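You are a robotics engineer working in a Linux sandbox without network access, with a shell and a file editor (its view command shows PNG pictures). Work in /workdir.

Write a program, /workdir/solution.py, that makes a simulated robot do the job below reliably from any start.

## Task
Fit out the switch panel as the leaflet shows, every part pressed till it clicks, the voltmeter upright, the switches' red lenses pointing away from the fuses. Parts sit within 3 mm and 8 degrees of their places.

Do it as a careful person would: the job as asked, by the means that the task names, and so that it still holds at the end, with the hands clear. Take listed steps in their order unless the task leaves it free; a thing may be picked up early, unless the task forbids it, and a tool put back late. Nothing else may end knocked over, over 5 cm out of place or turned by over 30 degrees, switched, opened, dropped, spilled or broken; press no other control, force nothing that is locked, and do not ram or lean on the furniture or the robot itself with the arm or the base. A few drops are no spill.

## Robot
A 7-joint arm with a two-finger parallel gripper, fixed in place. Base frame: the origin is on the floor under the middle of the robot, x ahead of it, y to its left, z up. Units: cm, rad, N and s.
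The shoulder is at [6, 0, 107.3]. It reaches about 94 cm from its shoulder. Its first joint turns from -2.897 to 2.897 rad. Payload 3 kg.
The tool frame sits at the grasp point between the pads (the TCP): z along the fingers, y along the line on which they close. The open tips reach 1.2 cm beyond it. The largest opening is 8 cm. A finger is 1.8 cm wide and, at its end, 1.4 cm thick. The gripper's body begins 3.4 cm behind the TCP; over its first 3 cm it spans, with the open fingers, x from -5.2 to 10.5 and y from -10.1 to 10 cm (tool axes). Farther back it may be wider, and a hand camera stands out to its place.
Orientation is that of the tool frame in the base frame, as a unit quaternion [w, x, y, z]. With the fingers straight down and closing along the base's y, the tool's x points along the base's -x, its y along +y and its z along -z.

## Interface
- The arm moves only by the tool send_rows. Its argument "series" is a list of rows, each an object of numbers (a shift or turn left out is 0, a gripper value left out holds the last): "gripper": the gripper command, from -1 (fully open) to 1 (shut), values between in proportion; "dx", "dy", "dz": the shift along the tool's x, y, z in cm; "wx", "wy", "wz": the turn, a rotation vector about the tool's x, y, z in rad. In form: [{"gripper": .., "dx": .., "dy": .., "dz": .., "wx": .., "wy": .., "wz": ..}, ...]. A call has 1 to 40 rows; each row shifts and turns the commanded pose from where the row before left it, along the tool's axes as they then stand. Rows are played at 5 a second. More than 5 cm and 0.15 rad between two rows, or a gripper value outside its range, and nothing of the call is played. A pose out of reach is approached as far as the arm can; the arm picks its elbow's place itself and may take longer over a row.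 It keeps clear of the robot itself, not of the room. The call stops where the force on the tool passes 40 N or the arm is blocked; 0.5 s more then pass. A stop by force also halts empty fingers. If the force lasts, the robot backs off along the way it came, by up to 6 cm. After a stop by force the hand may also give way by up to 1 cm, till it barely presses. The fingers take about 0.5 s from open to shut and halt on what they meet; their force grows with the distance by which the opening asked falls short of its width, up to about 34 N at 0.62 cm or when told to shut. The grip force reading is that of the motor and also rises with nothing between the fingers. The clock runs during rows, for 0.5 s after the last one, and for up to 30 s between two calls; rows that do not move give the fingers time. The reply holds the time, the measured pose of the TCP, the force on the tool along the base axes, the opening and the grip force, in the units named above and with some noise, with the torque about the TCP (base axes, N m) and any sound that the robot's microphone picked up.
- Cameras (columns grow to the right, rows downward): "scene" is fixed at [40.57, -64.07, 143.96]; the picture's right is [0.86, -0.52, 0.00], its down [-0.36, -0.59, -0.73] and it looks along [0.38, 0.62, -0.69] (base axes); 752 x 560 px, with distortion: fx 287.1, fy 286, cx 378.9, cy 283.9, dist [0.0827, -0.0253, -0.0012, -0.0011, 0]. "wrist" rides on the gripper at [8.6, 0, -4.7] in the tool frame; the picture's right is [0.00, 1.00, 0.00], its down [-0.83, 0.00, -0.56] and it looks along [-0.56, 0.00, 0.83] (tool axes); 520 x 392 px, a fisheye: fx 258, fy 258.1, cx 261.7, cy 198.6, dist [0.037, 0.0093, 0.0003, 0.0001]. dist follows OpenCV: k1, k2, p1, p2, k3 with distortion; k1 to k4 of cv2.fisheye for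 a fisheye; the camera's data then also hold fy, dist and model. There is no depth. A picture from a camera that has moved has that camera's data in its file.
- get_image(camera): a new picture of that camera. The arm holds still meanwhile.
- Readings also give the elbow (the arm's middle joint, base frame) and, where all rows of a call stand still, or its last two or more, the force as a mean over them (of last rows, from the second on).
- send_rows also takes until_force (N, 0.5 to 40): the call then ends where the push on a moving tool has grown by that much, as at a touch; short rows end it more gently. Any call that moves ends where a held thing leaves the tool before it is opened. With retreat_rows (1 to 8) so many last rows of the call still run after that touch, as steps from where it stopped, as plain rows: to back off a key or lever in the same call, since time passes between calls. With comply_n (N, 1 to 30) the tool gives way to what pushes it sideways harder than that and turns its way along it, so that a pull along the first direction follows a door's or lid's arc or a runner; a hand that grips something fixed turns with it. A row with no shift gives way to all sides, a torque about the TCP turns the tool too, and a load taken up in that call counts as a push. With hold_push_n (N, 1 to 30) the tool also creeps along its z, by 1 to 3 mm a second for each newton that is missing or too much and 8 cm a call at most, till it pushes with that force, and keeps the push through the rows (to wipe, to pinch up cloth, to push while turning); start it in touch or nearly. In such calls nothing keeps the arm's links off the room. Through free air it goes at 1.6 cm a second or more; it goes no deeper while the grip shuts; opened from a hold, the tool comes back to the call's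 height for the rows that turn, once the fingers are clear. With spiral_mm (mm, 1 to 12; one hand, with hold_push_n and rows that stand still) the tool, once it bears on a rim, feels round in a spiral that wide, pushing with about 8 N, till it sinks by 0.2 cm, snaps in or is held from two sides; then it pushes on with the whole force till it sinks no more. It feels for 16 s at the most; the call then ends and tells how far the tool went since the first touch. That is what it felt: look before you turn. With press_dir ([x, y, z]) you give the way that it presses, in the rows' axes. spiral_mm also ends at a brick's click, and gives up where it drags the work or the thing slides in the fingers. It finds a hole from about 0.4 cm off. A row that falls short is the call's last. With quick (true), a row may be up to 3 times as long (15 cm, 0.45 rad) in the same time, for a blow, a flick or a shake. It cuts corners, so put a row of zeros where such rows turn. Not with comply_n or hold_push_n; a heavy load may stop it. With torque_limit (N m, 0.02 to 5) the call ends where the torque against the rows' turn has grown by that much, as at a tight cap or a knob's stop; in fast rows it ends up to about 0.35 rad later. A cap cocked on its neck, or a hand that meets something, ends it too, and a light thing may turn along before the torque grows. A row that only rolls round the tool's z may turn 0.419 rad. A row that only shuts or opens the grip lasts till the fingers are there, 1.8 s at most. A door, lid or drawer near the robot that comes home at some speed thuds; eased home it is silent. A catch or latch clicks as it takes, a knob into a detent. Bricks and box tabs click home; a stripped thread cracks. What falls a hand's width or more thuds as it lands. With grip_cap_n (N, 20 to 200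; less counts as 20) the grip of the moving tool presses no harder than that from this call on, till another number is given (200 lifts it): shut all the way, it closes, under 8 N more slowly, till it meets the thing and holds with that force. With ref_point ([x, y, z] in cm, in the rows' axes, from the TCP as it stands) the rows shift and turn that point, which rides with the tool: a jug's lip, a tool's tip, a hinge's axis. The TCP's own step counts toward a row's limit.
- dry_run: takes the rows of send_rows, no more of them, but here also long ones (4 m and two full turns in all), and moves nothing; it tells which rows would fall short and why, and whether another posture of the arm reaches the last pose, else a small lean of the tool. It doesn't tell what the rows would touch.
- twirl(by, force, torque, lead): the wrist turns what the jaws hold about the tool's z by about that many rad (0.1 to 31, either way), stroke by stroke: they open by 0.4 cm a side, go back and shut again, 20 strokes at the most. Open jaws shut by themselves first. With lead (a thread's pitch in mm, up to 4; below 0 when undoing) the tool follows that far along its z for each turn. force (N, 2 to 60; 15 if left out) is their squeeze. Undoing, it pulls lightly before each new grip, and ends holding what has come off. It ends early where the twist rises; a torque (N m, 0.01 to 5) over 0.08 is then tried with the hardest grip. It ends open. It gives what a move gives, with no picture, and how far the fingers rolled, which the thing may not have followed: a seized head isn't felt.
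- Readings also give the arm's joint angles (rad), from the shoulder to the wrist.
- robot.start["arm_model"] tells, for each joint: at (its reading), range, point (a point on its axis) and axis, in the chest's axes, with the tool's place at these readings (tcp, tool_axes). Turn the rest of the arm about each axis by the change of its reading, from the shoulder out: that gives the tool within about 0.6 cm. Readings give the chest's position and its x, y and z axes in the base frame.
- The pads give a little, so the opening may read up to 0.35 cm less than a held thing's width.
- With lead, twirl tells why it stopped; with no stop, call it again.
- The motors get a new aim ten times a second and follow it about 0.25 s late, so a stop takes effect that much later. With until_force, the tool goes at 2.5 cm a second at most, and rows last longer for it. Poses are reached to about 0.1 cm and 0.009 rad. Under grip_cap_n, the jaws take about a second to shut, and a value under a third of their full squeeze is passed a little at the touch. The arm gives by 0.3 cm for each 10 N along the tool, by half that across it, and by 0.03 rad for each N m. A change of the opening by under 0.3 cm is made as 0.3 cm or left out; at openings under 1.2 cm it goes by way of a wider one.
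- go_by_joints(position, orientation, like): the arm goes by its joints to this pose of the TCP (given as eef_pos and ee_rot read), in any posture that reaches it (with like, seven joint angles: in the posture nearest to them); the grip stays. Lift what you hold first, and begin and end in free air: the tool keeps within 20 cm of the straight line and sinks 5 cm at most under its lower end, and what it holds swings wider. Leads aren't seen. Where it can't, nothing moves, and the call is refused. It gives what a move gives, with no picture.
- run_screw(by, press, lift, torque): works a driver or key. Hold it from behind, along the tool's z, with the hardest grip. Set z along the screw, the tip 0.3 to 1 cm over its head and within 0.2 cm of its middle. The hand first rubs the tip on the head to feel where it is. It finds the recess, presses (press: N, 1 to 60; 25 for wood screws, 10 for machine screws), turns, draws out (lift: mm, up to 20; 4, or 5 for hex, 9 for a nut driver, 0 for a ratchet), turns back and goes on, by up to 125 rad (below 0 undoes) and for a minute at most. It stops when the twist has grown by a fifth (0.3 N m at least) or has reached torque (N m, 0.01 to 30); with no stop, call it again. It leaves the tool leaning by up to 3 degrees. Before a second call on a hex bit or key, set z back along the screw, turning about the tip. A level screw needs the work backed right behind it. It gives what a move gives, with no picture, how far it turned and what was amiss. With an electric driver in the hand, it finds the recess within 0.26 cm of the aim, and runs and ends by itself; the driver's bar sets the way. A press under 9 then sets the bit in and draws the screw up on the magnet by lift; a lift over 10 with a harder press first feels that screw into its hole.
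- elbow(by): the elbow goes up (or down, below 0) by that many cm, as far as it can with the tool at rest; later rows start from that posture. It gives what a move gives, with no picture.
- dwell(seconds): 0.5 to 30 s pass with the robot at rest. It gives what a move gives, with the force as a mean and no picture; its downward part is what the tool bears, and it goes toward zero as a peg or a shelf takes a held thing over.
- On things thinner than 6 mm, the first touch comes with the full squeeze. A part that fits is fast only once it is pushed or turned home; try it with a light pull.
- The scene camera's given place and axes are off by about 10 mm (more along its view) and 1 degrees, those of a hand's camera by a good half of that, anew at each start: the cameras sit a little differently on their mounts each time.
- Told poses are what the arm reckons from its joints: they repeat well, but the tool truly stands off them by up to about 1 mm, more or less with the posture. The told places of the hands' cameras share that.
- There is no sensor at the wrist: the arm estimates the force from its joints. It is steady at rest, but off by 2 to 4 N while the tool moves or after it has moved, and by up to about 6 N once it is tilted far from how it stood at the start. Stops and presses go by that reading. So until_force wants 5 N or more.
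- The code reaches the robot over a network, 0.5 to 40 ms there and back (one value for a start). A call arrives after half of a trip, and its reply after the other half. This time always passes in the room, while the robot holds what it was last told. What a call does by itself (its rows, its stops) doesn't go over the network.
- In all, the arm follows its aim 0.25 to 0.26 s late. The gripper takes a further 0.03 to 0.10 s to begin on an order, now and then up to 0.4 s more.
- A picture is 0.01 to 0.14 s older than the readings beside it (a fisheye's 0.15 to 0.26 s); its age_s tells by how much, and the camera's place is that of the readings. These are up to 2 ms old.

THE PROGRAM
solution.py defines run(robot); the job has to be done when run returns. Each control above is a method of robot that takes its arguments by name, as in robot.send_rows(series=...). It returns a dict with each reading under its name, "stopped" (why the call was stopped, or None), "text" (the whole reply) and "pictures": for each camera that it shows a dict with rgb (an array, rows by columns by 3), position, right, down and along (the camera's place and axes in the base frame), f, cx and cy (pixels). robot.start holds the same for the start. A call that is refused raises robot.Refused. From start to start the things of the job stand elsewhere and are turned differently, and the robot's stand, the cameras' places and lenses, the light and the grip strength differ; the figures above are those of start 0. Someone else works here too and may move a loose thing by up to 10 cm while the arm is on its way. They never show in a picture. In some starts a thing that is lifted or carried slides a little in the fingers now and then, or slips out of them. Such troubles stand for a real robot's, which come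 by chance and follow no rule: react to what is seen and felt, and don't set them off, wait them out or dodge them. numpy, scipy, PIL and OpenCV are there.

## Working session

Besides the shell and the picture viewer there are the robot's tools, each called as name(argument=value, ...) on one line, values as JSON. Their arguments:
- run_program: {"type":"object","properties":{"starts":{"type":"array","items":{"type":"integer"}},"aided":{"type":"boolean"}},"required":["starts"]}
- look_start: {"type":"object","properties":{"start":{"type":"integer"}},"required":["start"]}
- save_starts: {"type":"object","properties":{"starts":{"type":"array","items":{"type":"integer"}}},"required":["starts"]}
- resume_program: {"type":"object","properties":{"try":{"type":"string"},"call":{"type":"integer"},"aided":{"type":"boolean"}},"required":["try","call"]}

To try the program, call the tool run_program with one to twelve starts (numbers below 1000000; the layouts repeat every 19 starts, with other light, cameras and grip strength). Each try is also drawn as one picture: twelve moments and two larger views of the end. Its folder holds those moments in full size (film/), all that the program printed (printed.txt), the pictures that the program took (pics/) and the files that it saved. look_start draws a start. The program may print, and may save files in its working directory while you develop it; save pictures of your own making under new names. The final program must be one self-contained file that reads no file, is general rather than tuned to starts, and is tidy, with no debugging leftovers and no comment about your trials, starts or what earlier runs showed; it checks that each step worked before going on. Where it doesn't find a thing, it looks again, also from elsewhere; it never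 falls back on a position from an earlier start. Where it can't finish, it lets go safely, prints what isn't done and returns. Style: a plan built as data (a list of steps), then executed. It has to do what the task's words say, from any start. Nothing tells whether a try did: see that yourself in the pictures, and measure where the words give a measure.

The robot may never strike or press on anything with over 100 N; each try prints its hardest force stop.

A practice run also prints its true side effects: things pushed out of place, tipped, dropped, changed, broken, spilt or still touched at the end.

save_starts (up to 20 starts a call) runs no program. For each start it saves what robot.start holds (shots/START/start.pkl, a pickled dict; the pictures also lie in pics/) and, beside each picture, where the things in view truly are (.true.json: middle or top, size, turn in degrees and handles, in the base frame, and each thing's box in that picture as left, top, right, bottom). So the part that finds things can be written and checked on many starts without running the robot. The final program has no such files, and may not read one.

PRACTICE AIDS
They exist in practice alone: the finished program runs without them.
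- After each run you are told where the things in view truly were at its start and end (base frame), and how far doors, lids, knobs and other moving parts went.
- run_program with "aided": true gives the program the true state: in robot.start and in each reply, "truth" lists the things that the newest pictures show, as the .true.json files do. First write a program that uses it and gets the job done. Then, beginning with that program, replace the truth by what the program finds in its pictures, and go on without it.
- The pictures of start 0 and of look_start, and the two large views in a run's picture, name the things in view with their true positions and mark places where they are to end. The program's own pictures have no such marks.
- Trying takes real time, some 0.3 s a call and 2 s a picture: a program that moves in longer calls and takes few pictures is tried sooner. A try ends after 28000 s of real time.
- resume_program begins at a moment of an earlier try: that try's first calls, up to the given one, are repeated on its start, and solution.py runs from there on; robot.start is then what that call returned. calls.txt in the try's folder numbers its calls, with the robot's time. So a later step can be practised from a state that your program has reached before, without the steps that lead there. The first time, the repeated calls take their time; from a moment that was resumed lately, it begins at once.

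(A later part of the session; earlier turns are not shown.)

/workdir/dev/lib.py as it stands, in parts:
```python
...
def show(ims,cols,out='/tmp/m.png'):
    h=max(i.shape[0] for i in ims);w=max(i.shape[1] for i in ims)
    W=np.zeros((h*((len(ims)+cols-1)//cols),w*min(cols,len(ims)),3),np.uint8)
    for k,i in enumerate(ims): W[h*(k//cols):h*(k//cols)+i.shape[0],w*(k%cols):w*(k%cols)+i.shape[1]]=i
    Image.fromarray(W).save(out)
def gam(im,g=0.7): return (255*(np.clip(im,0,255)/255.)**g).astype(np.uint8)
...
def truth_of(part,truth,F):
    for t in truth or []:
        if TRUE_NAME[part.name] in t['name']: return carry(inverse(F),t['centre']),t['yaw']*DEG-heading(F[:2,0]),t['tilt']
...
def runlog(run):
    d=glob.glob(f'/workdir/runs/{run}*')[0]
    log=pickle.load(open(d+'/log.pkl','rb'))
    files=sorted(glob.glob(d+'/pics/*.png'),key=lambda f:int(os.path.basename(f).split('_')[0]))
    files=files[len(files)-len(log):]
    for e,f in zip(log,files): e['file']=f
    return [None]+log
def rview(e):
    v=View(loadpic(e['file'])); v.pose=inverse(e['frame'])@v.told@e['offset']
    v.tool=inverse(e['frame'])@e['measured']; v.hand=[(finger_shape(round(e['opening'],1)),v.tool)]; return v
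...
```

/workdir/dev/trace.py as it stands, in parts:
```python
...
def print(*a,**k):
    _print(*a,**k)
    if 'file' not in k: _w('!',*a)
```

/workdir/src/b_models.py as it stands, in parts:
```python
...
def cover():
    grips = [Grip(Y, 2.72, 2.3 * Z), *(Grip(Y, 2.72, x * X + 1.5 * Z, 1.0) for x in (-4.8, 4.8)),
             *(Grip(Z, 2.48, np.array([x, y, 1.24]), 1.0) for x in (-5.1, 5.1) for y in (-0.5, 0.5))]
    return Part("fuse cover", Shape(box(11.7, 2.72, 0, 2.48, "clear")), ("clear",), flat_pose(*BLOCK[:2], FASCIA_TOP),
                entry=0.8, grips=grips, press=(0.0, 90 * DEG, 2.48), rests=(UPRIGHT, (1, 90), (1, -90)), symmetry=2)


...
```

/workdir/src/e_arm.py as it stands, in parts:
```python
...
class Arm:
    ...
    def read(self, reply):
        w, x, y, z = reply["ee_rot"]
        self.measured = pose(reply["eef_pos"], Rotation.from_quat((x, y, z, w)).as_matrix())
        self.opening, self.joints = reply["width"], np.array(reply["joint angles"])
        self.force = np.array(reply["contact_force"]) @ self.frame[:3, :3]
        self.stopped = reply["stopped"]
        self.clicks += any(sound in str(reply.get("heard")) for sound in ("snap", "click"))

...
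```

```bash
cd /workdir && cat src/g_job.py
```

```text
# ---------------------------------------------------------------- the job

CAMERA_TILT = 55.8 * DEG
CALIBRATION_VIEWS = ((90, 45, 19), (0, 62, 20), (90, 90, 19), (180, 62, 20))
SURVEY_PLACES = ((-21, 10), (-21, -11), (0, -11), (21, -11), (21, 10), (0, 11))
ANY_LEAFLET = prism([(8.5, 0), (23.5, 26.5), (40, 0)], -40, 32, "white", axis=0)
POKES = ((0, 0), (0.15, 0), (-0.15, 0), (0, 0.33), (0, -0.33), (0.3, 0), (-0.3, 0), (0.15, -0.33), (-0.15, -0.33),
         (0.15, 0.33), (-0.15, 0.33))
ATTEMPTS = 6


def over_panel(place):
    return abs(place[0]) < FASCIA[0] / 2 + 1.5 and abs(place[1]) < FASCIA[1] / 2 + 1.5


class Job:
    """What the robot knows of the bench, and the steps of the work."""

    def __init__(self, robot, parts):
        self.arm, self.parts = Arm(robot), parts
        self.mount = inverse(self.arm.measured) @ View(robot.start["pictures"]["wrist"]).told
        self.offset, self.leaflet = np.eye(4), None
        self.held = None

    # what is known

    def things(self, without=None):
        known = [(part.shape, part.pose) for part in self.parts if part.pose is not None and part is not without]
        return PANEL + known + ([] if self.leaflet is None else [(LEAFLET, self.leaflet)])

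    def room(self, without=None):
        solids = [moved(solid, at) for shape, at in self.things(without) if shape is not FACE for solid in shape.solids]
        return Room([*solids, FACE.solids[-1], *KEEP_OUT] + [ANY_LEAFLET] * (self.leaflet is None))

    # looking

    def picture(self):
        view = self.arm.picture("wrist")
        view.pose = inverse(self.arm.frame) @ view.told @ self.offset
        view.hand = [(finger_shape(round(self.arm.opening, 1)), self.arm.tool)]
        return view

    def look_at(self, target, distance, yaw, elevation, part=None):
        """A picture of a place from about this heading and elevation, with a free line of sight to the part."""
        room, others = self.room(), self.things(part)
        marks = carry(part.pose, part.shape.corners * 0.8 + part.shape.middle * 0.2) if part else np.array([target]) + 5 * Z
        options = []
        for turn, slope, back in itertools.product(np.arange(-180, 180, 20) * DEG, np.arange(45, 96, 10) * DEG, (0, 5, 10)):
            axes = tool_axes(yaw + turn, CAMERA_TILT - slope)
            tool = pose(target - axes @ (self.mount[:3, 3] + (distance + back) * self.mount[:3, 2]), axes)
            eye = carry(tool, self.mount[:3, 3])
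            hidden = (first_hit(others, eye, unit(marks - eye))[0] < norm(marks - eye) - 0.2).mean()
            options.append((abs(turn) + 1.5 * abs(slope - elevation) + back / 6 + 8 * hidden, tool))
        for _, tool in sorted(options, key=lambda option: option[0]):
            if (headroom(tool) > 4.5 and room.clearance(tool, WIDE_OPEN) > 1.2 and self.arm.spare(tool, room) > 0.15
                    and self.arm.travel(tool, room)):
                self.arm.set_fingers(WIDE_OPEN)
                return self.picture()
        raise Setback("there is no free place to look from")

    def look_over(self, x, y, yaw=90 * DEG):
        return self.look_at(np.array([x, y, 0.0]), 28, yaw, 75 * DEG)

    def search_in(self, views, part, rests, floors=(0.0,)):
        """Set the part's pose from the best sighting in these pictures; False where they don't show it."""
        room, found = self.room(part), []

        def allowed(place):
            return abs(place[0]) < 44 and -22 < place[1] < 38 and room.shape.gap(place[None])[0] > -0.1

        for floor in floors:
            found += search(views, part, self.things(part), lambda place: allowed(place) and (floor == 0 or over_panel(place)),
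                            rests, floor)
        if found:
            part.pose = max(found, key=lambda seen: seen.merit).pose
        return bool(found)

    def spot(self, view, part):
        """The part as the picture shows it near its known place."""
        usual = part.rests[:part.usual]
        upward = [part.resting(rest)[2, :3] @ part.pose[2, :3] for rest in usual]
        return match(view, part, part.middle, 1.5, usual if max(upward) > 0.98 else part.rests, self.things(part),
                     max(part.lowest(part.pose), 0), [part.pose])

    def examine(self, part, view):
        """Update the part's pose from the picture, or from more of them where it is unclear; False where it is gone."""
        if part.clear and abs(part.pose[2, 0]) > 0.5:
            return True     # set down on its end a moment ago, it shows too little outline; the fingers will tell
        sightings, yaw = [self.spot(view, part)], attitude(self.arm.tool)[0]
        for turn in (0, 70 * DEG):
            if not sightings[-1].sharp and (sightings[-1].credible or sightings[-1].exposed < 0.75 or not turn):
                sightings.append(self.spot(self.look_at(part.middle, 16, yaw + turn, 75 * DEG, part), part))
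        seen = max(sightings, key=lambda seen: (seen.credible, seen.merit))
        if seen.credible:
            nearest = min(part.alike(seen.pose), key=lambda at: norm(turn_between(at, part.pose)))
            part.pose = nearest if norm(turn_between(nearest, part.pose)) < 0.5 else seen.pose
        return seen.credible

    def find(self, part, near=None):
        """Look for a part that isn't where it was thought to be: first near a place, then all over the bench."""
        places = [] if near is None else [(*near[:2], yaw) for yaw in (90, 30)]
        places += [(x, y, yaw) for yaw in (90, 140, 40) for x, y in ((0, 0), *SURVEY_PLACES)]
        for x, y, yaw in places:
            part.pose = None
            if self.search_in([self.look_over(x, y, yaw * DEG)], part, part.rests, (0.0, FASCIA_TOP)):
                views = [self.look_at(part.middle, 16, yaw * DEG, 65 * DEG, part)]
                views += [self.look_at(part.middle, 16, attitude(self.arm.tool)[0] + 100 * DEG, 65 * DEG, part)]
                seen = match_in_space(views, part, part.middle, self.things(part), max(part.lowest(part.pose), 0))
                trace("space", part, seen)
                if seen.credible and seen.edges > 0.45:
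                    part.pose = seen.pose
                    return
        part.pose = None
        raise Setback(f"the {part.name} is nowhere to be seen")

    # the steps

    def locate_panel(self):
        arm = self.arm
        arm.frame = np.eye(4)
        for swing in (0, 0.4, -0.8):
            arm.follow([pose(rotation=spin(2, swing)) @ arm.tool])
            score, frame = find_panel(arm.picture("scene"), (-30, -95), (100, 95), BENCH_HEIGHT, 0.7, np.arange(0, 360, 6) * DEG)
            if score > 0.38:
                break
        else:
            raise Setback("the panel is nowhere to be seen")
        arm.frame = frame
        score, frame = find_panel(self.look_at(FASCIA_TOP * Z, 28, 90 * DEG, 75 * DEG), (-22, -20), (22, 20), 0, 0.25,
                                  np.arange(-12, 13, 2) * DEG)
        if score < 0.45:
            raise Setback("the hand's camera doesn't show the panel")
        arm.frame = arm.frame @ frame

    def survey(self):
        views = [self.look_at(FASCIA_TOP * Z, distance, yaw * DEG, slope * DEG) for yaw, slope, distance in CALIBRATION_VIEWS]
        overviews = [self.look_over(x, y) for x, y in SURVEY_PLACES]
        frame, offset, share = calibrate(views, overviews, self.arm.frame)
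        trace("frame", frame[:3, 3], share)
        if share < 0.45:
            raise Setback("the pictures of the panel don't agree")
        self.arm.frame, self.offset = frame, offset
        self.leaflet = find_leaflet(overviews)
        for part in sorted(self.parts, key=lambda part: part.clear):
            self.search_in(overviews, part, part.rests[:part.usual])
        for part in self.parts:
            if part.pose is None:
                self.find(part)

    def fit(self, part):
        """Move the part on till it stands in its seat, and press it home."""
        for _ in range(8):
            if part.pose is None:
                self.find(part, self.arm.tool[:3, 3])
            if part.stands_in_seat and not part.jammed:
                return self.press_home(part)
            move = self.approach(part)
            if move.grip is None:
                self.slide(part, move)
            else:
                self.pick(part, move)
                self.bring(part, move)
                (self.insert if move.final else self.put_down)(part, move)
            if not move.sure:
                self.find(part, self.arm.tool[:3, 3])
        raise Setback(f"the {part.name} doesn't get any nearer to its seat")

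    def inspect(self):
        """Draw the hand back and see that the parts show in their seats."""
        view = self.look_at(FASCIA_TOP * Z, 24, 90 * DEG, 75 * DEG)
        for part in self.parts:
            trace("inspect", part, refine(view, part, part.seat, self.things(part)))

    # moving a part

    def approach(self, part):
        """Plan the next move and hover over the part, till a last look finds it where the plan has it."""
        arm, stumped = self.arm, False
        for _ in range(10):
            planner = Planner(arm, self.room(part), part)
            move = planner.next_move()
            if move is None:
                if stumped:
                    break
                stumped, arm.out_of_reach = True, []
                self.find(part, part.middle)
                continue
            grasp = part.pose @ move.hold
            hover = planner.hover(grasp)
            if not arm.travel(hover, self.room()):
                arm.out_of_reach.append(grasp)
                continue
            arm.set_fingers(WIDE_OPEN)
            if not self.examine(part, self.picture()):
                self.find(part, part.middle)
                continue
            now = part.pose @ move.hold
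            if (norm(turn_between(grasp, now)) < 0.2 and norm((now - grasp)[:3, 3]) < 1 and planner.ease(now, move.opening) > 0
                    and arm.travel(shifted(now, (hover - grasp)[:3, 3]), self.room(), within=1.0)):
                arm.set_fingers(move.opening)
                load = part.shape, inverse(move.hold)
                if arm.can_go_on(now) and (move.grip is None or arm.route(move.goal @ move.hold, planner.room, load)):
                    return move
        raise Setback(f"there is no way to take the {part.name}")

    def slide(self, part, move):
        arm, start = self.arm, part.pose @ move.hold
        if arm.descend(shifted(start, 1.5 * Z), 0.2) and arm.lower(start[2, 3] - 0.5) and arm.tool[2, 3] < start[2, 3] + 0.6:
            arm.push(6)
            arm.shift((move.goal - part.pose)[:3, 3], pace=0.5)
        arm.shift(4.5 * Z, pace=1.5)

    def pick(self, part, move):
        """Take the part; where the fingertips have to skim the floor, they first feel for its true height."""
        arm, grasp, bias = self.arm, part.pose @ move.hold, 0.0
        above = shifted(grasp, (carry(part.pose, part.shape.corners)[:, 2].max() + 0.4 - headroom(grasp)) * Z)
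        skim = carry(grasp, finger_shape(0).corners)[:, 2].min() - part.lowest(part.pose)
        if not arm.descend(above, 0.12) or skim > 0.2 and not arm.descend(grasp, 0.12):
            part.pose = None
            raise Setback(f"the fingers met something over the {part.name}")
        if skim <= 0.2:
            if arm.lower(grasp[2, 3] - skim - 0.6, pace=0.2):
                bias = arm.tool[2, 3] - grasp[2, 3] + skim
            trace("skim", skim, bias)
            if bias > 0.38:
                part.pose = None
                raise Setback(f"the fingers met something beside the {part.name}")
            arm.settle(shifted(grasp, bias * Z), 0.08)
        arm.set_fingers(0)
        width = arm.opening
        if not max(0.25, move.grip.width - (2 if move.grip.rough else 0.35)) < width < move.grip.width + 0.35:
            arm.set_fingers(move.opening)
            part.pose = None
            raise Setback(f"the fingers closed to {width:.1f} cm on the {part.name}")
        if part.clear and not move.grip.rough and abs(width + 0.05 - move.grip.width) > 0.12:
            arm.set_fingers(move.opening)
            part.pose = part.rolled(math.pi / 2 if abs(part.pose[2, 1]) < 0.5 else -math.asin(round(part.pose[2, 1])))
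            raise Setback(f"the {part.name} lies on another side")
        move.hold = inverse(part.pose) @ shifted(arm.tool, -bias * Z)
        move.hold[:3, 3] -= move.grip.across * (move.grip.across @ (move.hold[:3, 3] - move.grip.centre))
        self.held, part.jammed = (part, move), False

    def bring(self, part, move):
        """Carry the part to over its goal."""
        hover = shifted(move.goal @ move.hold, (max(part.entry, 2.1) + 1.2 if move.final else 1.8) * Z)
        if self.arm.opening > 0.25 and not self.arm.travel(hover, self.room(part), (part.shape, inverse(move.hold))):
            raise Setback(f"there is no way to carry the {part.name}")
        if self.arm.opening < 0.25:
            raise Setback(f"the {part.name} slipped out")

    def check_hold(self, part, move):
        """Correct the hold where a picture shows that the part sits otherwise between the pads."""
        view, tool = self.picture(), self.arm.tool
        hold, share = find_hold(view, part, tool, move.hold, self.things(part))
        trace("hold", part, tool @ inverse(move.hold), tool @ inverse(hold), share, np.r_[(hold - move.hold)[:3, 3], turn_between(move.hold, hold)[1] / DEG])
        if not part.clear and share > 0.6 and (norm((hold - move.hold)[:3, 3]) > 0.25 or norm(turn_between(hold, move.hold)) > 5 * DEG):
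            move.hold = hold

    def put_down(self, part, move):
        if self.arm.lower(0 if move.goal is None else (move.goal @ move.hold)[2, 3] - 0.5):
            self.arm.shift(0.15 * Z)
        self.release(move)
        part.pose = move.goal

    def release(self, move):
        self.arm.ease_off()
        self.arm.set_fingers(max(self.arm.opening, move.grip.width) + PLAY)
        self.held = None
        self.arm.shift(4.5 * Z, pace=1.5)

    def insert(self, part, move):
        """Feel the held part into its seat and push it in as far as the fingers allow."""
        clicks = self.arm.clicks
        if not self.arm.can_go_on(shifted(move.goal @ move.hold, -0.7 * Z)):
            raise Setback(f"the arm doesn't reach down to the seat of the {part.name}")
        if not (self.poke_in if part.short else self.spiral_in)(part, move):
            raise Setback(f"the {part.name} doesn't enter its seat")
        self.release(move)
        part.pose, part.clicked = part.seat, self.arm.clicks > clicks

    def spiral_in(self, part, move):
        """Find the opening with a spiral and push the part home; False where it stays on the rim."""
        arm, clicks = self.arm, self.arm.clicks
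        came_near = False
        for ahead in np.array([0, 0.14, -0.14, 0.28, -0.28]) * part.shape.radius:
            self.check_hold(part, move)
            seated = move.goal @ move.hold
            if arm.descend(shifted(seated, ahead * np.cross(seated[:3, 1], Z) + (part.entry + 0.5) * Z), 0.12):
                came_near = True
                arm.feel_in(10)
                trace("felt", ahead, arm.tool[2, 3] - seated[2, 3], (arm.tool - seated)[:2, 3], arm.clicks - clicks)
                if arm.clicks == clicks and arm.tool[2, 3] < seated[2, 3] + 0.3 + 0.7 * (part.entry - 0.8):
                    arm.push(30)
                trace("pushed", arm.tool[2, 3] - seated[2, 3], arm.clicks - clicks)
                if arm.clicks > clicks or arm.tool[2, 3] < seated[2, 3] + 0.2 * part.entry:
                    return True
            arm.shift((seated[2, 3] + max(part.entry, 2.1) + 1.2 - arm.tool[2, 3]) * Z, pace=0.5)
        if part.clear and not came_near:
            # Its closed side has met the fuses: it is upside down.
            grasp, part.pose = part.pose @ move.hold, part.rolled(math.pi)
            move.hold = inverse(part.pose) @ grasp
        return False

    def poke_in(self, part, move):
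        """Find the slot with straight pushes, as rubbing would swing the part between the pads; False where none sinks in."""
        arm, clicks = self.arm, self.arm.clicks
        self.check_hold(part, move)
        on_rim = move.goal @ flat_pose(0, 0, part.entry - part.short) @ move.hold
        for aside, ahead in POKES:
            above = shifted(on_rim, aside * on_rim[:3, 1] + ahead * np.cross(on_rim[:3, 1], Z) + 0.6 * Z)
            if not arm.descend(above, 0.06) or not arm.lower(on_rim[2, 3] - 0.8, pace=0.12):
                break
            touch = arm.tool[:3, 3]
            arm.push(13)
            trace("poke", aside, ahead, touch - on_rim[:3, 3], arm.tool[:3, 3] - touch, arm.force)
            if norm((arm.tool[:3, 3] - touch)[:2]) > 0.25:
                break
            if arm.clicks > clicks or arm.tool[2, 3] < touch[2] - 0.11:
                arm.push(17 * (arm.clicks == clicks))
                trace("poked", arm.tool[:3, 3] - touch, arm.force)
                return True
            arm.shift((above[2, 3] - arm.tool[2, 3] + 0.2) * Z, pace=0.3)
        arm.shift(1.5 * Z, pace=0.3)
        return False

    def press_home(self, part):
        """Press a part that stands in its seat till it clicks: with the fingertips, or in the grip if it would topple."""
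        if part.clicked:
            return
        arm, room, clicks = self.arm, self.room(part), self.arm.clicks
        opening, yaw, height = part.press
        tools = [part.seat @ pose((height + FINGERTIP) * Z, tool_axes(yaw + turn)) for turn in (0, math.pi)]
        tools.sort(key=lambda tool: 0.05 * norm(turn_between(arm.tool, tool)) - min(arm.spare(tool, room), 0.3))
        tool = next((tool for tool in tools if arm.travel(shifted(tool, (part.entry + 2) * Z), self.room(), within=0.12)), None)
        if tool is None:
            raise Setback(f"there is no way to press the {part.name}")
        arm.set_fingers(opening)
        standing = arm.lower(tool[2, 3] + (part.short or -0.5), pace=0.25)
        if part.short:
            arm.set_fingers(0)
            standing = not standing and 0.25 < arm.opening < 0.8
        trace("touch", standing, (arm.tool - tool)[:3, 3], arm.opening)
        if standing:
            arm.push(33)
        trace("pressed", (arm.tool - tool)[:3, 3], arm.clicks - clicks)
        part.clicked = arm.clicks > clicks or standing and not part.short and abs(arm.tool[2, 3] - tool[2, 3]) < 0.08
        arm.ease_off()
        arm.set_fingers(opening)
        arm.shift(4 * Z, pace=1.5)
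        part.pose, part.jammed = (part.seat, False) if part.clicked else (None, True)
        if not part.clicked:
            raise Setback(f"the {part.name} doesn't click")

    def recover(self):
        """After a setback: set down what the hand holds, where it came from if that can be, and lift the hand clear."""
        if self.held:
            part, move = self.held
            move.goal, move.final = part.pose, False
            try:
                self.bring(part, move)
            except Setback:
                move.goal = None
            if self.arm.opening > 0.25:
                self.put_down(part, move)
            self.held, part.pose = None, move.goal
        self.arm.shift(3 * Z)


def attempt(job, step, arguments):
    """Try a step till it works; False where it never does."""
    for _ in range(ATTEMPTS):
        try:
            step(job, *arguments)
            return True
        except (Setback, job.arm.robot.Refused) as setback:
            print(f"Setback: {setback}.")
            job.recover()
    return False


def run(robot):
    parts = [charger(), voltmeter(), rocker("white", 2), rocker("green", 1), rocker("yellow", 0),
             fuse("blue", 2), fuse("red", 1), fuse("orange", 0), dust_cap(), cover()]
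    plan = [("find the panel", Job.locate_panel), ("find the parts", Job.survey),
            *((f"fit the {part.name}", Job.fit, part) for part in parts), ("inspect the panel", Job.inspect)]
    job = Job(robot, parts)
    for number, (_, step, *arguments) in enumerate(plan):
        if not attempt(job, step, arguments):
            print("Not done:", ", ".join(name for name, *_ in plan[number:]))
            return
    print("The panel is fitted out.")
```

```bash
cd /workdir && cat dev/lib.py dev/coverdata.py dev/trace.py dev/drop.py dev/resume.py dev/sub.py; echo ------; cat /tmp/a.py
```

```text
import glob,json,pickle,time,os,sys
from PIL import Image
for _f in sorted(glob.glob('/workdir/src/[a-z]_*.py')): exec(compile(open(_f).read(),_f,'exec'))
np.set_printoptions(precision=3,suppress=True,linewidth=170)
def loadpic(f):
    d=json.load(open(f[:-4]+'.json')); d['rgb']=np.array(Image.open(f).convert('RGB')); return d
def show(ims,cols,out='/tmp/m.png'):
    h=max(i.shape[0] for i in ims);w=max(i.shape[1] for i in ims)
    W=np.zeros((h*((len(ims)+cols-1)//cols),w*min(cols,len(ims)),3),np.uint8)
    for k,i in enumerate(ims): W[h*(k//cols):h*(k//cols)+i.shape[0],w*(k%cols):w*(k%cols)+i.shape[1]]=i
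    Image.fromarray(W).save(out)
def gam(im,g=0.7): return (255*(np.clip(im,0,255)/255.)**g).astype(np.uint8)
def label(im,t,y=12):
    im=np.ascontiguousarray(im); cv2.putText(im,t,(2,y),0,0.42,(255,255,0),1); return im
def overlay(v,pts,centre=None,half=60,scale=3,cols=None):
    q=v.pixels(pts)
    c=np.round(q.mean(0) if centre is None else centre).astype(int)
    M=np.array([[scale,0,(half-c[0])*scale],[0,scale,(half-c[1])*scale]],float)
    im=gam(cv2.warpAffine(v.rgb,M,(int(2*half*scale),int(2*half*scale)),flags=cv2.INTER_CUBIC))
    for k,p in enumerate(q@M[:,:2].T+M[:,2]): cv2.circle(im,(int(round(p[0])),int(round(p[1]))),1,(255,0,255) if cols is None else cols[k],-1)
    return np.ascontiguousarray(im[::-1,::-1])
def dataset(s):
    d=glob.glob(f'/workdir/runs/01[456]_start{s}')[0]
    log=pickle.load(open(d+'/log.pkl','rb'))
    for e,f in zip(log,sorted(glob.glob(d+'/pics/*wrist.png'))[1:]): e['file']=f
    return log
def dview(e,F,M=np.eye(4)):
    v=View(loadpic(e['file'])); v.pose=inverse(F)@v.told@M
    v.hand=[(finger_shape(round(e['opening'],1)),inverse(F)@e['measured'])]; return v
TRUE_NAME={'voltmeter':'voltmeter','charger':'charger','yellow switch':'yellow rocker','green switch':'green rocker','white switch':'white rocker','orange fuse':'orange blade','red fuse':'red blade','blue fuse':'blue blade','dust cap':'dust cap','fuse cover':'fuse cover'}
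def allparts(): return [voltmeter(),charger(),rocker('yellow',0),rocker('green',1),rocker('white',2),fuse('orange',0),fuse('red',1),fuse('blue',2),dust_cap(),cover()]
def truth_of(part,truth,F):
    for t in truth or []:
        if TRUE_NAME[part.name] in t['name']: return carry(inverse(F),t['centre']),t['yaw']*DEG-heading(F[:2,0]),t['tilt']
def cal(): return pickle.load(open('/workdir/dev/cal.pkl','rb'))
def runlog(run):
    d=glob.glob(f'/workdir/runs/{run}*')[0]
    log=pickle.load(open(d+'/log.pkl','rb'))
    files=sorted(glob.glob(d+'/pics/*.png'),key=lambda f:int(os.path.basename(f).split('_')[0]))
    files=files[len(files)-len(log):]
    for e,f in zip(log,files): e['file']=f
    return [None]+log
def rview(e):
    v=View(loadpic(e['file'])); v.pose=inverse(e['frame'])@v.told@e['offset']
    v.tool=inverse(e['frame'])@e['measured']; v.hand=[(finger_shape(round(e['opening'],1)),v.tool)]; return v
def rparts(e):
    P={p.name:p for p in allparts()}
    for n,p in P.items(): p.pose=e['poses'][n]
    return P
def rthings(e,name=None): return PANEL+[(LEAFLET,e['leaflet'])]+[(p.shape,p.pose) for n,p in rparts(e).items() if n!=name and p.pose is not None]
def visible(v,shape,at,others=()):
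    pts=carry(at,shape.points); d,_=first_hit([(shape,at),*others,*v.hand],v.eye,unit(pts-v.eye)); return pts[d>norm(pts-v.eye)-0.08]
exec(open('/workdir/dev/lib.py').read())
def data():
    out=[]
    for r in sorted(glob.glob('/workdir/runs/03[89]_*')+glob.glob('/workdir/runs/04[14]_*')):
        L=runlog(os.path.basename(r)); n=0
        for k in range(1,len(L)):
            e=dict(L[k]); p=cover()
            if '044' not in r and k<13:
                if k<7: continue
                e.update(frame=L[13]['frame'],offset=L[13]['offset'],leaflet=L[13]['leaflet'],poses=L[13]['poses'])
            if e['held']: continue
            t=truth_of(p,e['truth'],e['frame']); v=rview(e); aim=v.aim(1.2)
            if '044' in r:
                if 6<=k<=24: out.append(('false',r[-11:],k,e,np.array([-7,-9.6,1.2]),None))
            elif t is not None and abs(t[0][2]-1.3)<0.2 and norm(aim-t[0])<(12 if k<13 else 5) and n<5:
                n+=1; out.append(('far' if norm(v.eye-t[0])>22 else 'near',r[-11:],k,e,t[0],t))
    return out


# ---- dev tracing
import pickle, time as _time
TRUE_NAME={'voltmeter':'voltmeter','charger':'charger','yellow switch':'yellow rocker','green switch':'green rocker','white switch':'white rocker','orange fuse':'orange blade','red fuse':'red blade','blue fuse':'blue blade','dust cap':'dust cap','fuse cover':'fuse cover'}
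np.set_printoptions(precision=2,suppress=True,linewidth=200)
_T={'truth':[],'n':0,'pics':[]}
def _w(*a):
    with open('trace.txt','a') as f: print(*a,file=f)
def _true(part):
    for t in _T['truth'] or []:
        if TRUE_NAME[part.name] in t['name']:
            F=_T['job'].arm.frame
            return carry(inverse(F),t['centre']),t['yaw']-heading(F[:2,0])/DEG,t['tilt']
def _cmp(part,at):
    t=_true(part); m=carry(at,part.shape.middle)
    return f"{m} yaw {heading(at[:2,0])/DEG:.1f}"+(f" true-est {t[0]-m} tyaw {t[1]:.0f} tilt {t[2]}" if t else "")
def trace(tag,*a):
    out=[];part=None
    for x in a:
        if isinstance(x,Part): part=x; out.append(x.name)
        elif isinstance(x,np.ndarray) and x.shape==(4,4): out.append('\n      '+_cmp(part,x))
        elif isinstance(x,Sighting): out.append(f"\n      [sup {x.support:.1f} col {x.colour:.2f} edge {x.edges:.2f} exp {x.exposed:.2f}] "+_cmp(part,x.pose))
        elif isinstance(x,float): out.append(f"{x:.2f}")
        else: out.append(str(x))
    _w('#',tag,*out)
class _Robot:
    def __init__(s,r): s.r=r; s.start=r.start; s.Refused=r.Refused
    def __getattr__(s,name):
        def call(**k):
            o=getattr(s.r,name)(**k); _T['n']+=1; job=_T.get('job')
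            if o.get('truth'): _T['truth']=o['truth']
            if name=='get_image':
                _T['truth']=o.get('truth')
                _T['pics'].append(dict(call=_T['n'],camera=k['camera'],measured=job.arm.measured,opening=job.arm.opening,frame=job.arm.frame,offset=job.offset,leaflet=job.leaflet,truth=o.get('truth'),poses={p.name:p.pose for p in job.parts},held=job.held and (job.held[0].name,job.held[1].hold)))
                pickle.dump(_T['pics'],open('log.pkl','wb')); _w(f"   {_T['n']} picture {len(_T['pics'])}")
            elif name=='dry_run':
                if o.get('would fall short'): _w('#',_T['n'],'dry',o['would fall short'][:120])
            else:
                F=job.arm.frame
                _w(f"   {_T['n']} t{o['time']:.0f} r{len(k.get('series',[]))} {carry(inverse(F),o['eef_pos'])} F{(np.array(o['contact_force'])@F[:3,:3]).round(1)} w{o['width']:.2f}",o.get('heard') or '',(o['stopped'] or '')[:70])
            return o
        return call
def _wrap(cls,name,after=None):
    f=getattr(cls,name)
    def g(s,*a,**k):
        if not after: _w('>',name,*[x.name for x in a if isinstance(x,Part)])
        r=f(s,*a,**k)
        if after: after(s,r,*a)
        return r
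    setattr(cls,name,g)
for _n in ('find','approach','pick','bring','put_down','insert','press_home','recover','survey','slide'):
    if hasattr(Job,_n): _wrap(Job,_n)
_wrap(Job,'__init__',lambda s,r,*a:_T.update(job=s))
_wrap(Job,'spot',lambda s,r,v,p,*a:trace('spot',p,r))
_wrap(Job,'search_in',lambda s,r,v,p,*a:trace('search',p,p.pose if r else None))
_wrap(Planner,'next_move',lambda s,m:trace('plan',s.part,m and f"{'final' if m.final else 'stage'} w{m.grip and m.grip.width} o{m.opening:.2f} rough {m.grip and m.grip.rough} merit {m.merit:.1f} pick {(np.array(attitude(s.part.pose@m.hold))/DEG).round()} place {(np.array(attitude(m.goal@m.hold))/DEG).round()} at {m.goal[:3,3]} hold {m.hold[:3,3]}"))
_run=run
def run(robot):
    t=_time.process_time(); _run(_Robot(robot)); job=_T['job']
    print('unfitted',[p.name for p in job.parts if not p.clicked],'calls',_T['n'],'cpu %.0f'%(_time.process_time()-t))

_print=print
def print(*a,**k):
    _print(*a,**k)
    if 'file' not in k: _w('!',*a)


# ---- dev: deliberate drops
_D={'rng':None,'count':{}}
_bring=Job.bring
def _dropping(s,part,move):
    import inspect as _i
    if _D['rng'] is None: _D['rng']=np.random.default_rng(int(abs(s.mount[:3,:].sum()*1e6+s.arm.frame[0,3]*1e3))%100000)
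    rng=_D['rng']
    if _i.stack()[1].function=='recover' or _D['count'].get(part.name,0)>=LIMIT or rng.random()>(0.9 if move.final else 0.3/LIMIT) or part.name in SPARED: return _bring(s,part,move)
    _D['count'][part.name]=_D['count'].get(part.name,0)+1
    hover = shifted(move.goal @ move.hold, (max(part.entry, 2.1) + 1.2 if move.final else 1.8) * Z)
    path=s.arm.route(hover,s.room(part),(part.shape,inverse(move.hold)))
    if path is None: return _bring(s,part,move)
    k=rng.integers(1,len(path)+1); s.arm.follow(path[:k]); _w('! DROP',part.name,k,len(path),s.arm.tool[:3,3])
    s.arm.set_fingers(8); s.arm.set_fingers(0)
    raise Setback('deliberate drop')
Job.bring=_dropping
_attempt=attempt
def attempt(job,step,arguments):
    global ATTEMPTS
    ATTEMPTS=4+LIMIT
    if not _attempt(job,step,arguments):
        print('GAVE UP',[a.name for a in arguments])
    return True
SPARED=(); LIMIT=1
# usage: resume.py RUN 'first part' [drop seed]  -> solution.py that goes on from that part; prints the call to resume at
import sys,glob,pickle,re,subprocess
d=glob.glob('/workdir/runs/%s*'%sys.argv[1])[0]; first=sys.argv[2]; call=0
for line in open(d+'/trace.txt'):
    if line.startswith('> approach '+first): break
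    m=re.match(r'   (\d+) ',line)
    if m: call=int(m.group(1))
log=pickle.load(open(d+'/log.pkl','rb')); e=[x for x in log if x['call']<=call][-1]
code=''.join(open(f).read() for f in sorted(glob.glob('/workdir/src/[a-z]_*.py')))
code+='''

def _restore(job):
    job.arm.frame,job.offset,job.leaflet=np.array(%r),np.array(%r),np.array(%r)
    poses=%r; names=[p.name for p in job.parts]
    for k,p in enumerate(job.parts):
        p.clicked=k<names.index(%r); p.pose=p.seat if p.clicked else np.array(poses[p.name])
Job.locate_panel=_restore
Job.survey=lambda job:None
'''%(e['frame'].tolist(),e['offset'].tolist(),e['leaflet'].tolist(),{k:v.tolist() for k,v in e['poses'].items()},first)
code+=open('/workdir/dev/trace.py').read()
if len(sys.argv)>3: code+=open('/workdir/dev/drop.py').read()+"\n_D['rng']=np.random.default_rng(%s)\n"%sys.argv[3]+''.join(x+'\n' for x in sys.argv[4:])
code+='''
_run2=run
class _R2:
    def __init__(s,r): s.r=r; s.start={**r.dwell(seconds=0.5),"pictures":r.get_image(camera="wrist")["pictures"]}
    def __getattr__(s,n): return getattr(s.r,n)
def run(robot): _run2(_R2(robot))
'''
open('/workdir/solution.py','w').write(code); subprocess.run('cd /workdir; python -c "import solution"',shell=True); print(d.split('/')[-1],call)
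def sub(f,a,b):
    f='/workdir/src/'+f if '/' not in f else f
    s=open(f).read(); assert s.count(a)==1,(f,a,s.count(a)); open(f,'w').write(s.replace(a,b))
def cut(f,a,b,new):
    """replace from a (inclusive) to b (exclusive)"""
    f='/workdir/src/'+f if '/' not in f else f
    s=open(f).read(); assert s.count(a)==1,(f,a,s.count(a)); i=s.index(a); j=s.index(b,i+1) if b else len(s); open(f,'w').write(s[:i]+new+s[j:])
------
exec(open('/workdir/dev/coverdata.py').read())
src=open('/workdir/src/d_find.py').read(); i=src.index('def match_outline'); j=src.index('def match(')
exec(src[i:j].replace("            best = score.max(), part","            global SIDES; SIDES=np.array([s[reach:-reach, reach:-reach].ravel()[score.argmax()] for s in sides])\n            best = score.max(), part"))
def one(d):
    kind,r,k,e,place,t=d; p=cover(); v=rview(e)
    s=match(v,p,place,-6,p.rests,rthings(e,'fuse cover')); return kind,r,k,s.support,SIDES,norm(carry(s.pose,p.shape.middle)-place)
import multiprocessing as mp
cv2.setNumThreads(1)
with mp.Pool(2) as Q: R=Q.map(one,data())
for kind in ('near','far','false'):
    print(kind); print('; '.join('%.2f e%.1f,%.1f l%.1f,%.1f%s'%(r[3],*sorted(r[4][::2]),*sorted(r[4][1::2]),' d%.1f'%r[5] if r[5]>0.5 and kind!='false' else '') for r in sorted((r for r in R if r[0]==kind),key=lambda r:r[3])))
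e=runlog('044')[8]; v=rview(e); 
for k in (6,7,8):
  e=runlog('044')[k]; v=rview(e); p=cover(); at=shifted(p.seat,(0,0.1,0.4)); g=window(v,p,carry(at,p.shape.middle),0,0.15); rays=unit(g-v.eye)
  m=np.isfinite(first_hit([(p.shape,at)],v.eye,rays)[0])&(first_hit(rthings(e,p.name)+v.hand,v.eye,rays)[1]==PAINT['navy'])
  print(np.percentile((look_of(v.colours(v.pixels(g)))-on_map(bench_look(v)[0],g))[m],[16,50,84],axis=0).T.round(2).tolist())
```

```bash
cd /workdir && export OMP_NUM_THREADS=1 OPENBLAS_NUM_THREADS=1 && time python /tmp/a.py; sed -n 1,80p runs/044_start5/trace.txt | grep -v '^   [0-9]* t' | cut -c1-200 | head -90
```

```text
near
0.66 e0.5,1.0 l0.6,0.6 d0.6; 0.69 e0.2,0.8 l0.8,0.9 d0.8; 0.72 e0.1,1.0 l0.8,1.0; 0.73 e0.1,1.0 l0.8,1.0; 0.76 e0.1,1.0 l0.9,0.9; 0.76 e0.8,1.0 l0.6,0.8; 0.81 e0.3,0.9 l0.9,1.0; 0.81 e0.5,1.1 l0.8,0.8; 0.82 e0.6,1.0 l0.8,0.8; 0.84 e0.3,1.0 l0.9,1.0; 0.85 e0.7,1.0 l0.8,1.0; 0.90 e0.9,1.0 l0.9,0.9; 0.92 e0.8,0.8 l0.9,1.1; 0.93 e0.7,1.2 l0.8,1.2; 0.96 e0.9,0.9 l1.0,1.0; 1.00 e0.7,1.2 l1.0,1.1; 1.06 e0.6,1.3 l1.1,1.2; 1.09 e1.1,1.1 l1.1,1.1; 1.10 e0.9,1.2 l1.1,1.2; 1.11 e0.7,1.4 l1.1,1.2; 1.11 e1.2,1.2 l1.0,1.2; 1.12 e1.2,1.3 l1.0,1.2; 1.12 e1.0,1.1 l1.1,1.2; 1.22 e1.0,1.2 l1.3,1.3
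far
0.51 e0.9,0.9 l0.2,0.6; 0.52 e0.9,0.9 l0.2,0.7; 0.74 e0.4,0.7 l0.8,0.9; 0.80 e0.7,0.7 l0.9,0.9; 0.84 e0.5,0.8 l0.9,1.0; 0.86 e0.8,1.0 l0.8,0.9; 0.87 e0.2,0.9 l1.0,1.0; 0.88 e1.0,1.0 l0.8,1.0; 0.92 e0.9,1.0 l0.9,0.9; 0.94 e1.0,1.0 l0.9,0.9; 0.97 e0.8,1.0 l1.0,1.0; 0.99 e0.2,1.2 l1.1,1.2; 1.14 e0.9,1.1 l1.2,1.2; 1.17 e1.1,1.2 l1.2,1.2; 1.27 e1.2,1.3 l1.3,1.3; 1.27 e1.2,1.3 l1.3,1.3; 1.30 e1.3,1.3 l1.3,1.3; 1.32 e1.2,1.4 l1.3,1.3; 1.32 e1.2,1.4 l1.3,1.3
false
0.33 e0.2,0.3 l0.3,0.7; 0.34 e0.2,0.3 l0.2,0.8; 0.34 e0.1,0.4 l0.2,0.9; 0.35 e0.3,0.3 l0.3,0.8; 0.35 e0.3,0.3 l0.2,0.8; 0.37 e0.1,0.4 l0.4,0.5; 0.37 e0.1,0.3 l0.5,0.5; 0.38 e0.2,0.4 l0.4,0.4; 0.38 e0.3,0.3 l0.3,0.8; 0.39 e0.3,0.5 l0.3,0.8; 0.39 e0.2,0.4 l0.3,0.9; 0.40 e0.4,0.4 l0.4,0.4; 0.61 e0.1,0.3 l0.8,0.9; 0.63 e0.2,0.3 l0.8,0.8; 0.65 e0.1,0.3 l0.9,0.9; 0.65 e0.2,0.2 l0.9,0.9; 0.65 e0.1,0.5 l0.8,0.9; 0.68 e0.2,0.3 l0.9,0.9; 0.72 e0.4,0.6 l0.8,0.9
[[-0.17, 0.02, 0.07], [0.04, 0.05, 0.06], [-0.01, -0.0, 0.01]]
[[-0.17, 0.02, 0.11], [0.03, 0.05, 0.08], [-0.04, -0.01, 0.02]]
[[-2.4, -2.4, 0.04], [0.04, 0.12, 0.12], [-0.01, -0.01, 0.0]]
> survey
> press_home charger
> press_home voltmeter
> press_home white switch
> press_home green switch
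> press_home yellow switch
> press_home blue fuse
> press_home red fuse
> press_home orange fuse
> approach dust cap
# plan dust cap final w2.1 o3.50 rough False merit 4.3 pick [-90.   0.   0.] place [-90.   0.   0.] at [-6.4  -2.5   4.38] hold [0.   0.   2.55]
   5 picture 1
# spot dust cap 
      [sup 5.6 col 0.32 edge 0.97 exp 1.00] [-22.03  -2.87   1.05] yaw 0.1 true-est [ 0.03  0.02 -0.05] tyaw 115 tilt 0
> pick dust cap
! DROP dust cap 5 6 [-6.42 -2.54 10.17]
! Setback: deliberate drop.
> recover
> bring dust cap
> find dust cap
   23 picture 2
# search dust cap 
      [-6.42 -3.02  5.77] yaw 73.7 true-est [ 0.05  0.52 -0.27] tyaw 114 tilt 0
   27 picture 3
   31 picture 4
# space dust cap 
      [sup 10.0 col 0.60 edge 0.59 exp 1.00] [-6.53 -2.48  5.35] yaw 3.5 true-est [ 0.15 -0.02  0.15] tyaw 114 tilt 0
> press_home dust cap
# touch True [ 0.04 -0.01  0.15] 0.00
# pressed [0.03 0.04 0.14] 1
> approach fuse cover
# plan fuse cover final w2.72 o4.12 rough False merit 4.1 pick [-188.    0.    0.] place [-0.  0.  0.] at [ 3.2 -3.4  4.3] hold [0.  0.  2.3]
   49 picture 5
# spot fuse cover 
      [sup 0.8 col 0.76 edge 0.61 exp 1.00] [ -0.07 -17.89   1.24] yaw 172.0 true-est [ 0.27  0.05 -0.04] tyaw 172 tilt 0
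> pick fuse cover
! DROP fuse cover 25 26 [ 3.13 -3.37  9.91]
! Setback: deliberate drop.
real	0m45.325s
user	1m10.397s
sys	0m1.173s
```

```bash
cd /workdir && export OMP_NUM_THREADS=1 OPENBLAS_NUM_THREADS=1 && cat > /tmp/b.py <<'EOF'
exec(open('/workdir/dev/lib.py').read())
L=runlog('044')
ims=[]
for k in (6,7,8,9):
    e=L[k]; v=rview(e); p=cover(); t=truth_of(p,e['truth'],e['frame']); print(k,t,v.eye)
    ims.append(gam(v.rgb)[::-1,::-1])
show(ims,2)
EOF
python /tmp/b.py; sed -n 80,140p runs/044_start5/trace.txt | grep -v '^   [0-9]* t' | cut -c1-200 | head -60
```

```text
6 (array([ 2.957, -3.348,  6.   ]), -0.00019538977541588842, 4) [  2.731 -10.829  26.285]
7 (array([ 2.957, -3.348,  6.   ]), -0.00019538977541588842, 4) [ -7.178 -16.497  15.015]
8 (array([ 2.957, -3.348,  6.   ]), -0.00019538977541588842, 4) [-0.126 -9.103 15.013]
9 (array([ 2.957, -3.348,  6.   ]), -0.00019538977541588842, 4) [ -8.076 -17.59   12.196]
! Setback: deliberate drop.
> recover
> bring fuse cover
> find fuse cover
   67 picture 6
# search fuse cover 
      [-6.77 -9.75  1.24] yaw 0.0 true-est [9.72 6.4  4.76] tyaw -0 tilt 4
   71 picture 7
   75 picture 8
# space fuse cover 
      [sup 0.6 col 0.63 edge 0.48 exp 1.00] [-5.6  -9.52  1.24] yaw 0.0 true-est [8.55 6.17 4.76] tyaw -0 tilt 4
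> approach fuse cover
# plan fuse cover stage wNone o0.00 rough None merit 0.0 pick [75.  0.  0.] place [75.  0.  0.] at [-12.6   -9.52   0.  ] hold [0.   0.   3.68]
   79 picture 9
# spot fuse cover 
      [sup 0.3 col 0.34 edge 0.19 exp 1.00] [-6.94 -9.27  1.24] yaw -0.8 true-est [9.89 5.92 4.76] tyaw -0 tilt 4
   83 picture 10
# spot fuse cover 
      [sup 0.4 col 0.38 edge 0.23 exp 1.00] [ -7.41 -10.06   1.24] yaw -1.5 true-est [10.36  6.71  4.76] tyaw -0 tilt 4
> find fuse cover
   87 picture 11
# search fuse cover None
   91 picture 12
# search fuse cover 
      [-5.99 -9.93  1.24] yaw -0.8 true-est [8.94 6.58 4.76] tyaw -0 tilt 4
   95 picture 13
   99 picture 14
# space fuse cover 
      [sup 0.4 col 0.38 edge 0.23 exp 1.00] [-8.59 -9.44  1.24] yaw 0.8 true-est [11.54  6.09  4.76] tyaw -0 tilt 4
   103 picture 15
# search fuse cover 
      [-6.78 -9.52  1.24] yaw 0.8 true-est [9.74 6.17 4.76] tyaw -0 tilt 4
   107 picture 16
   111 picture 17
# space fuse cover 
```

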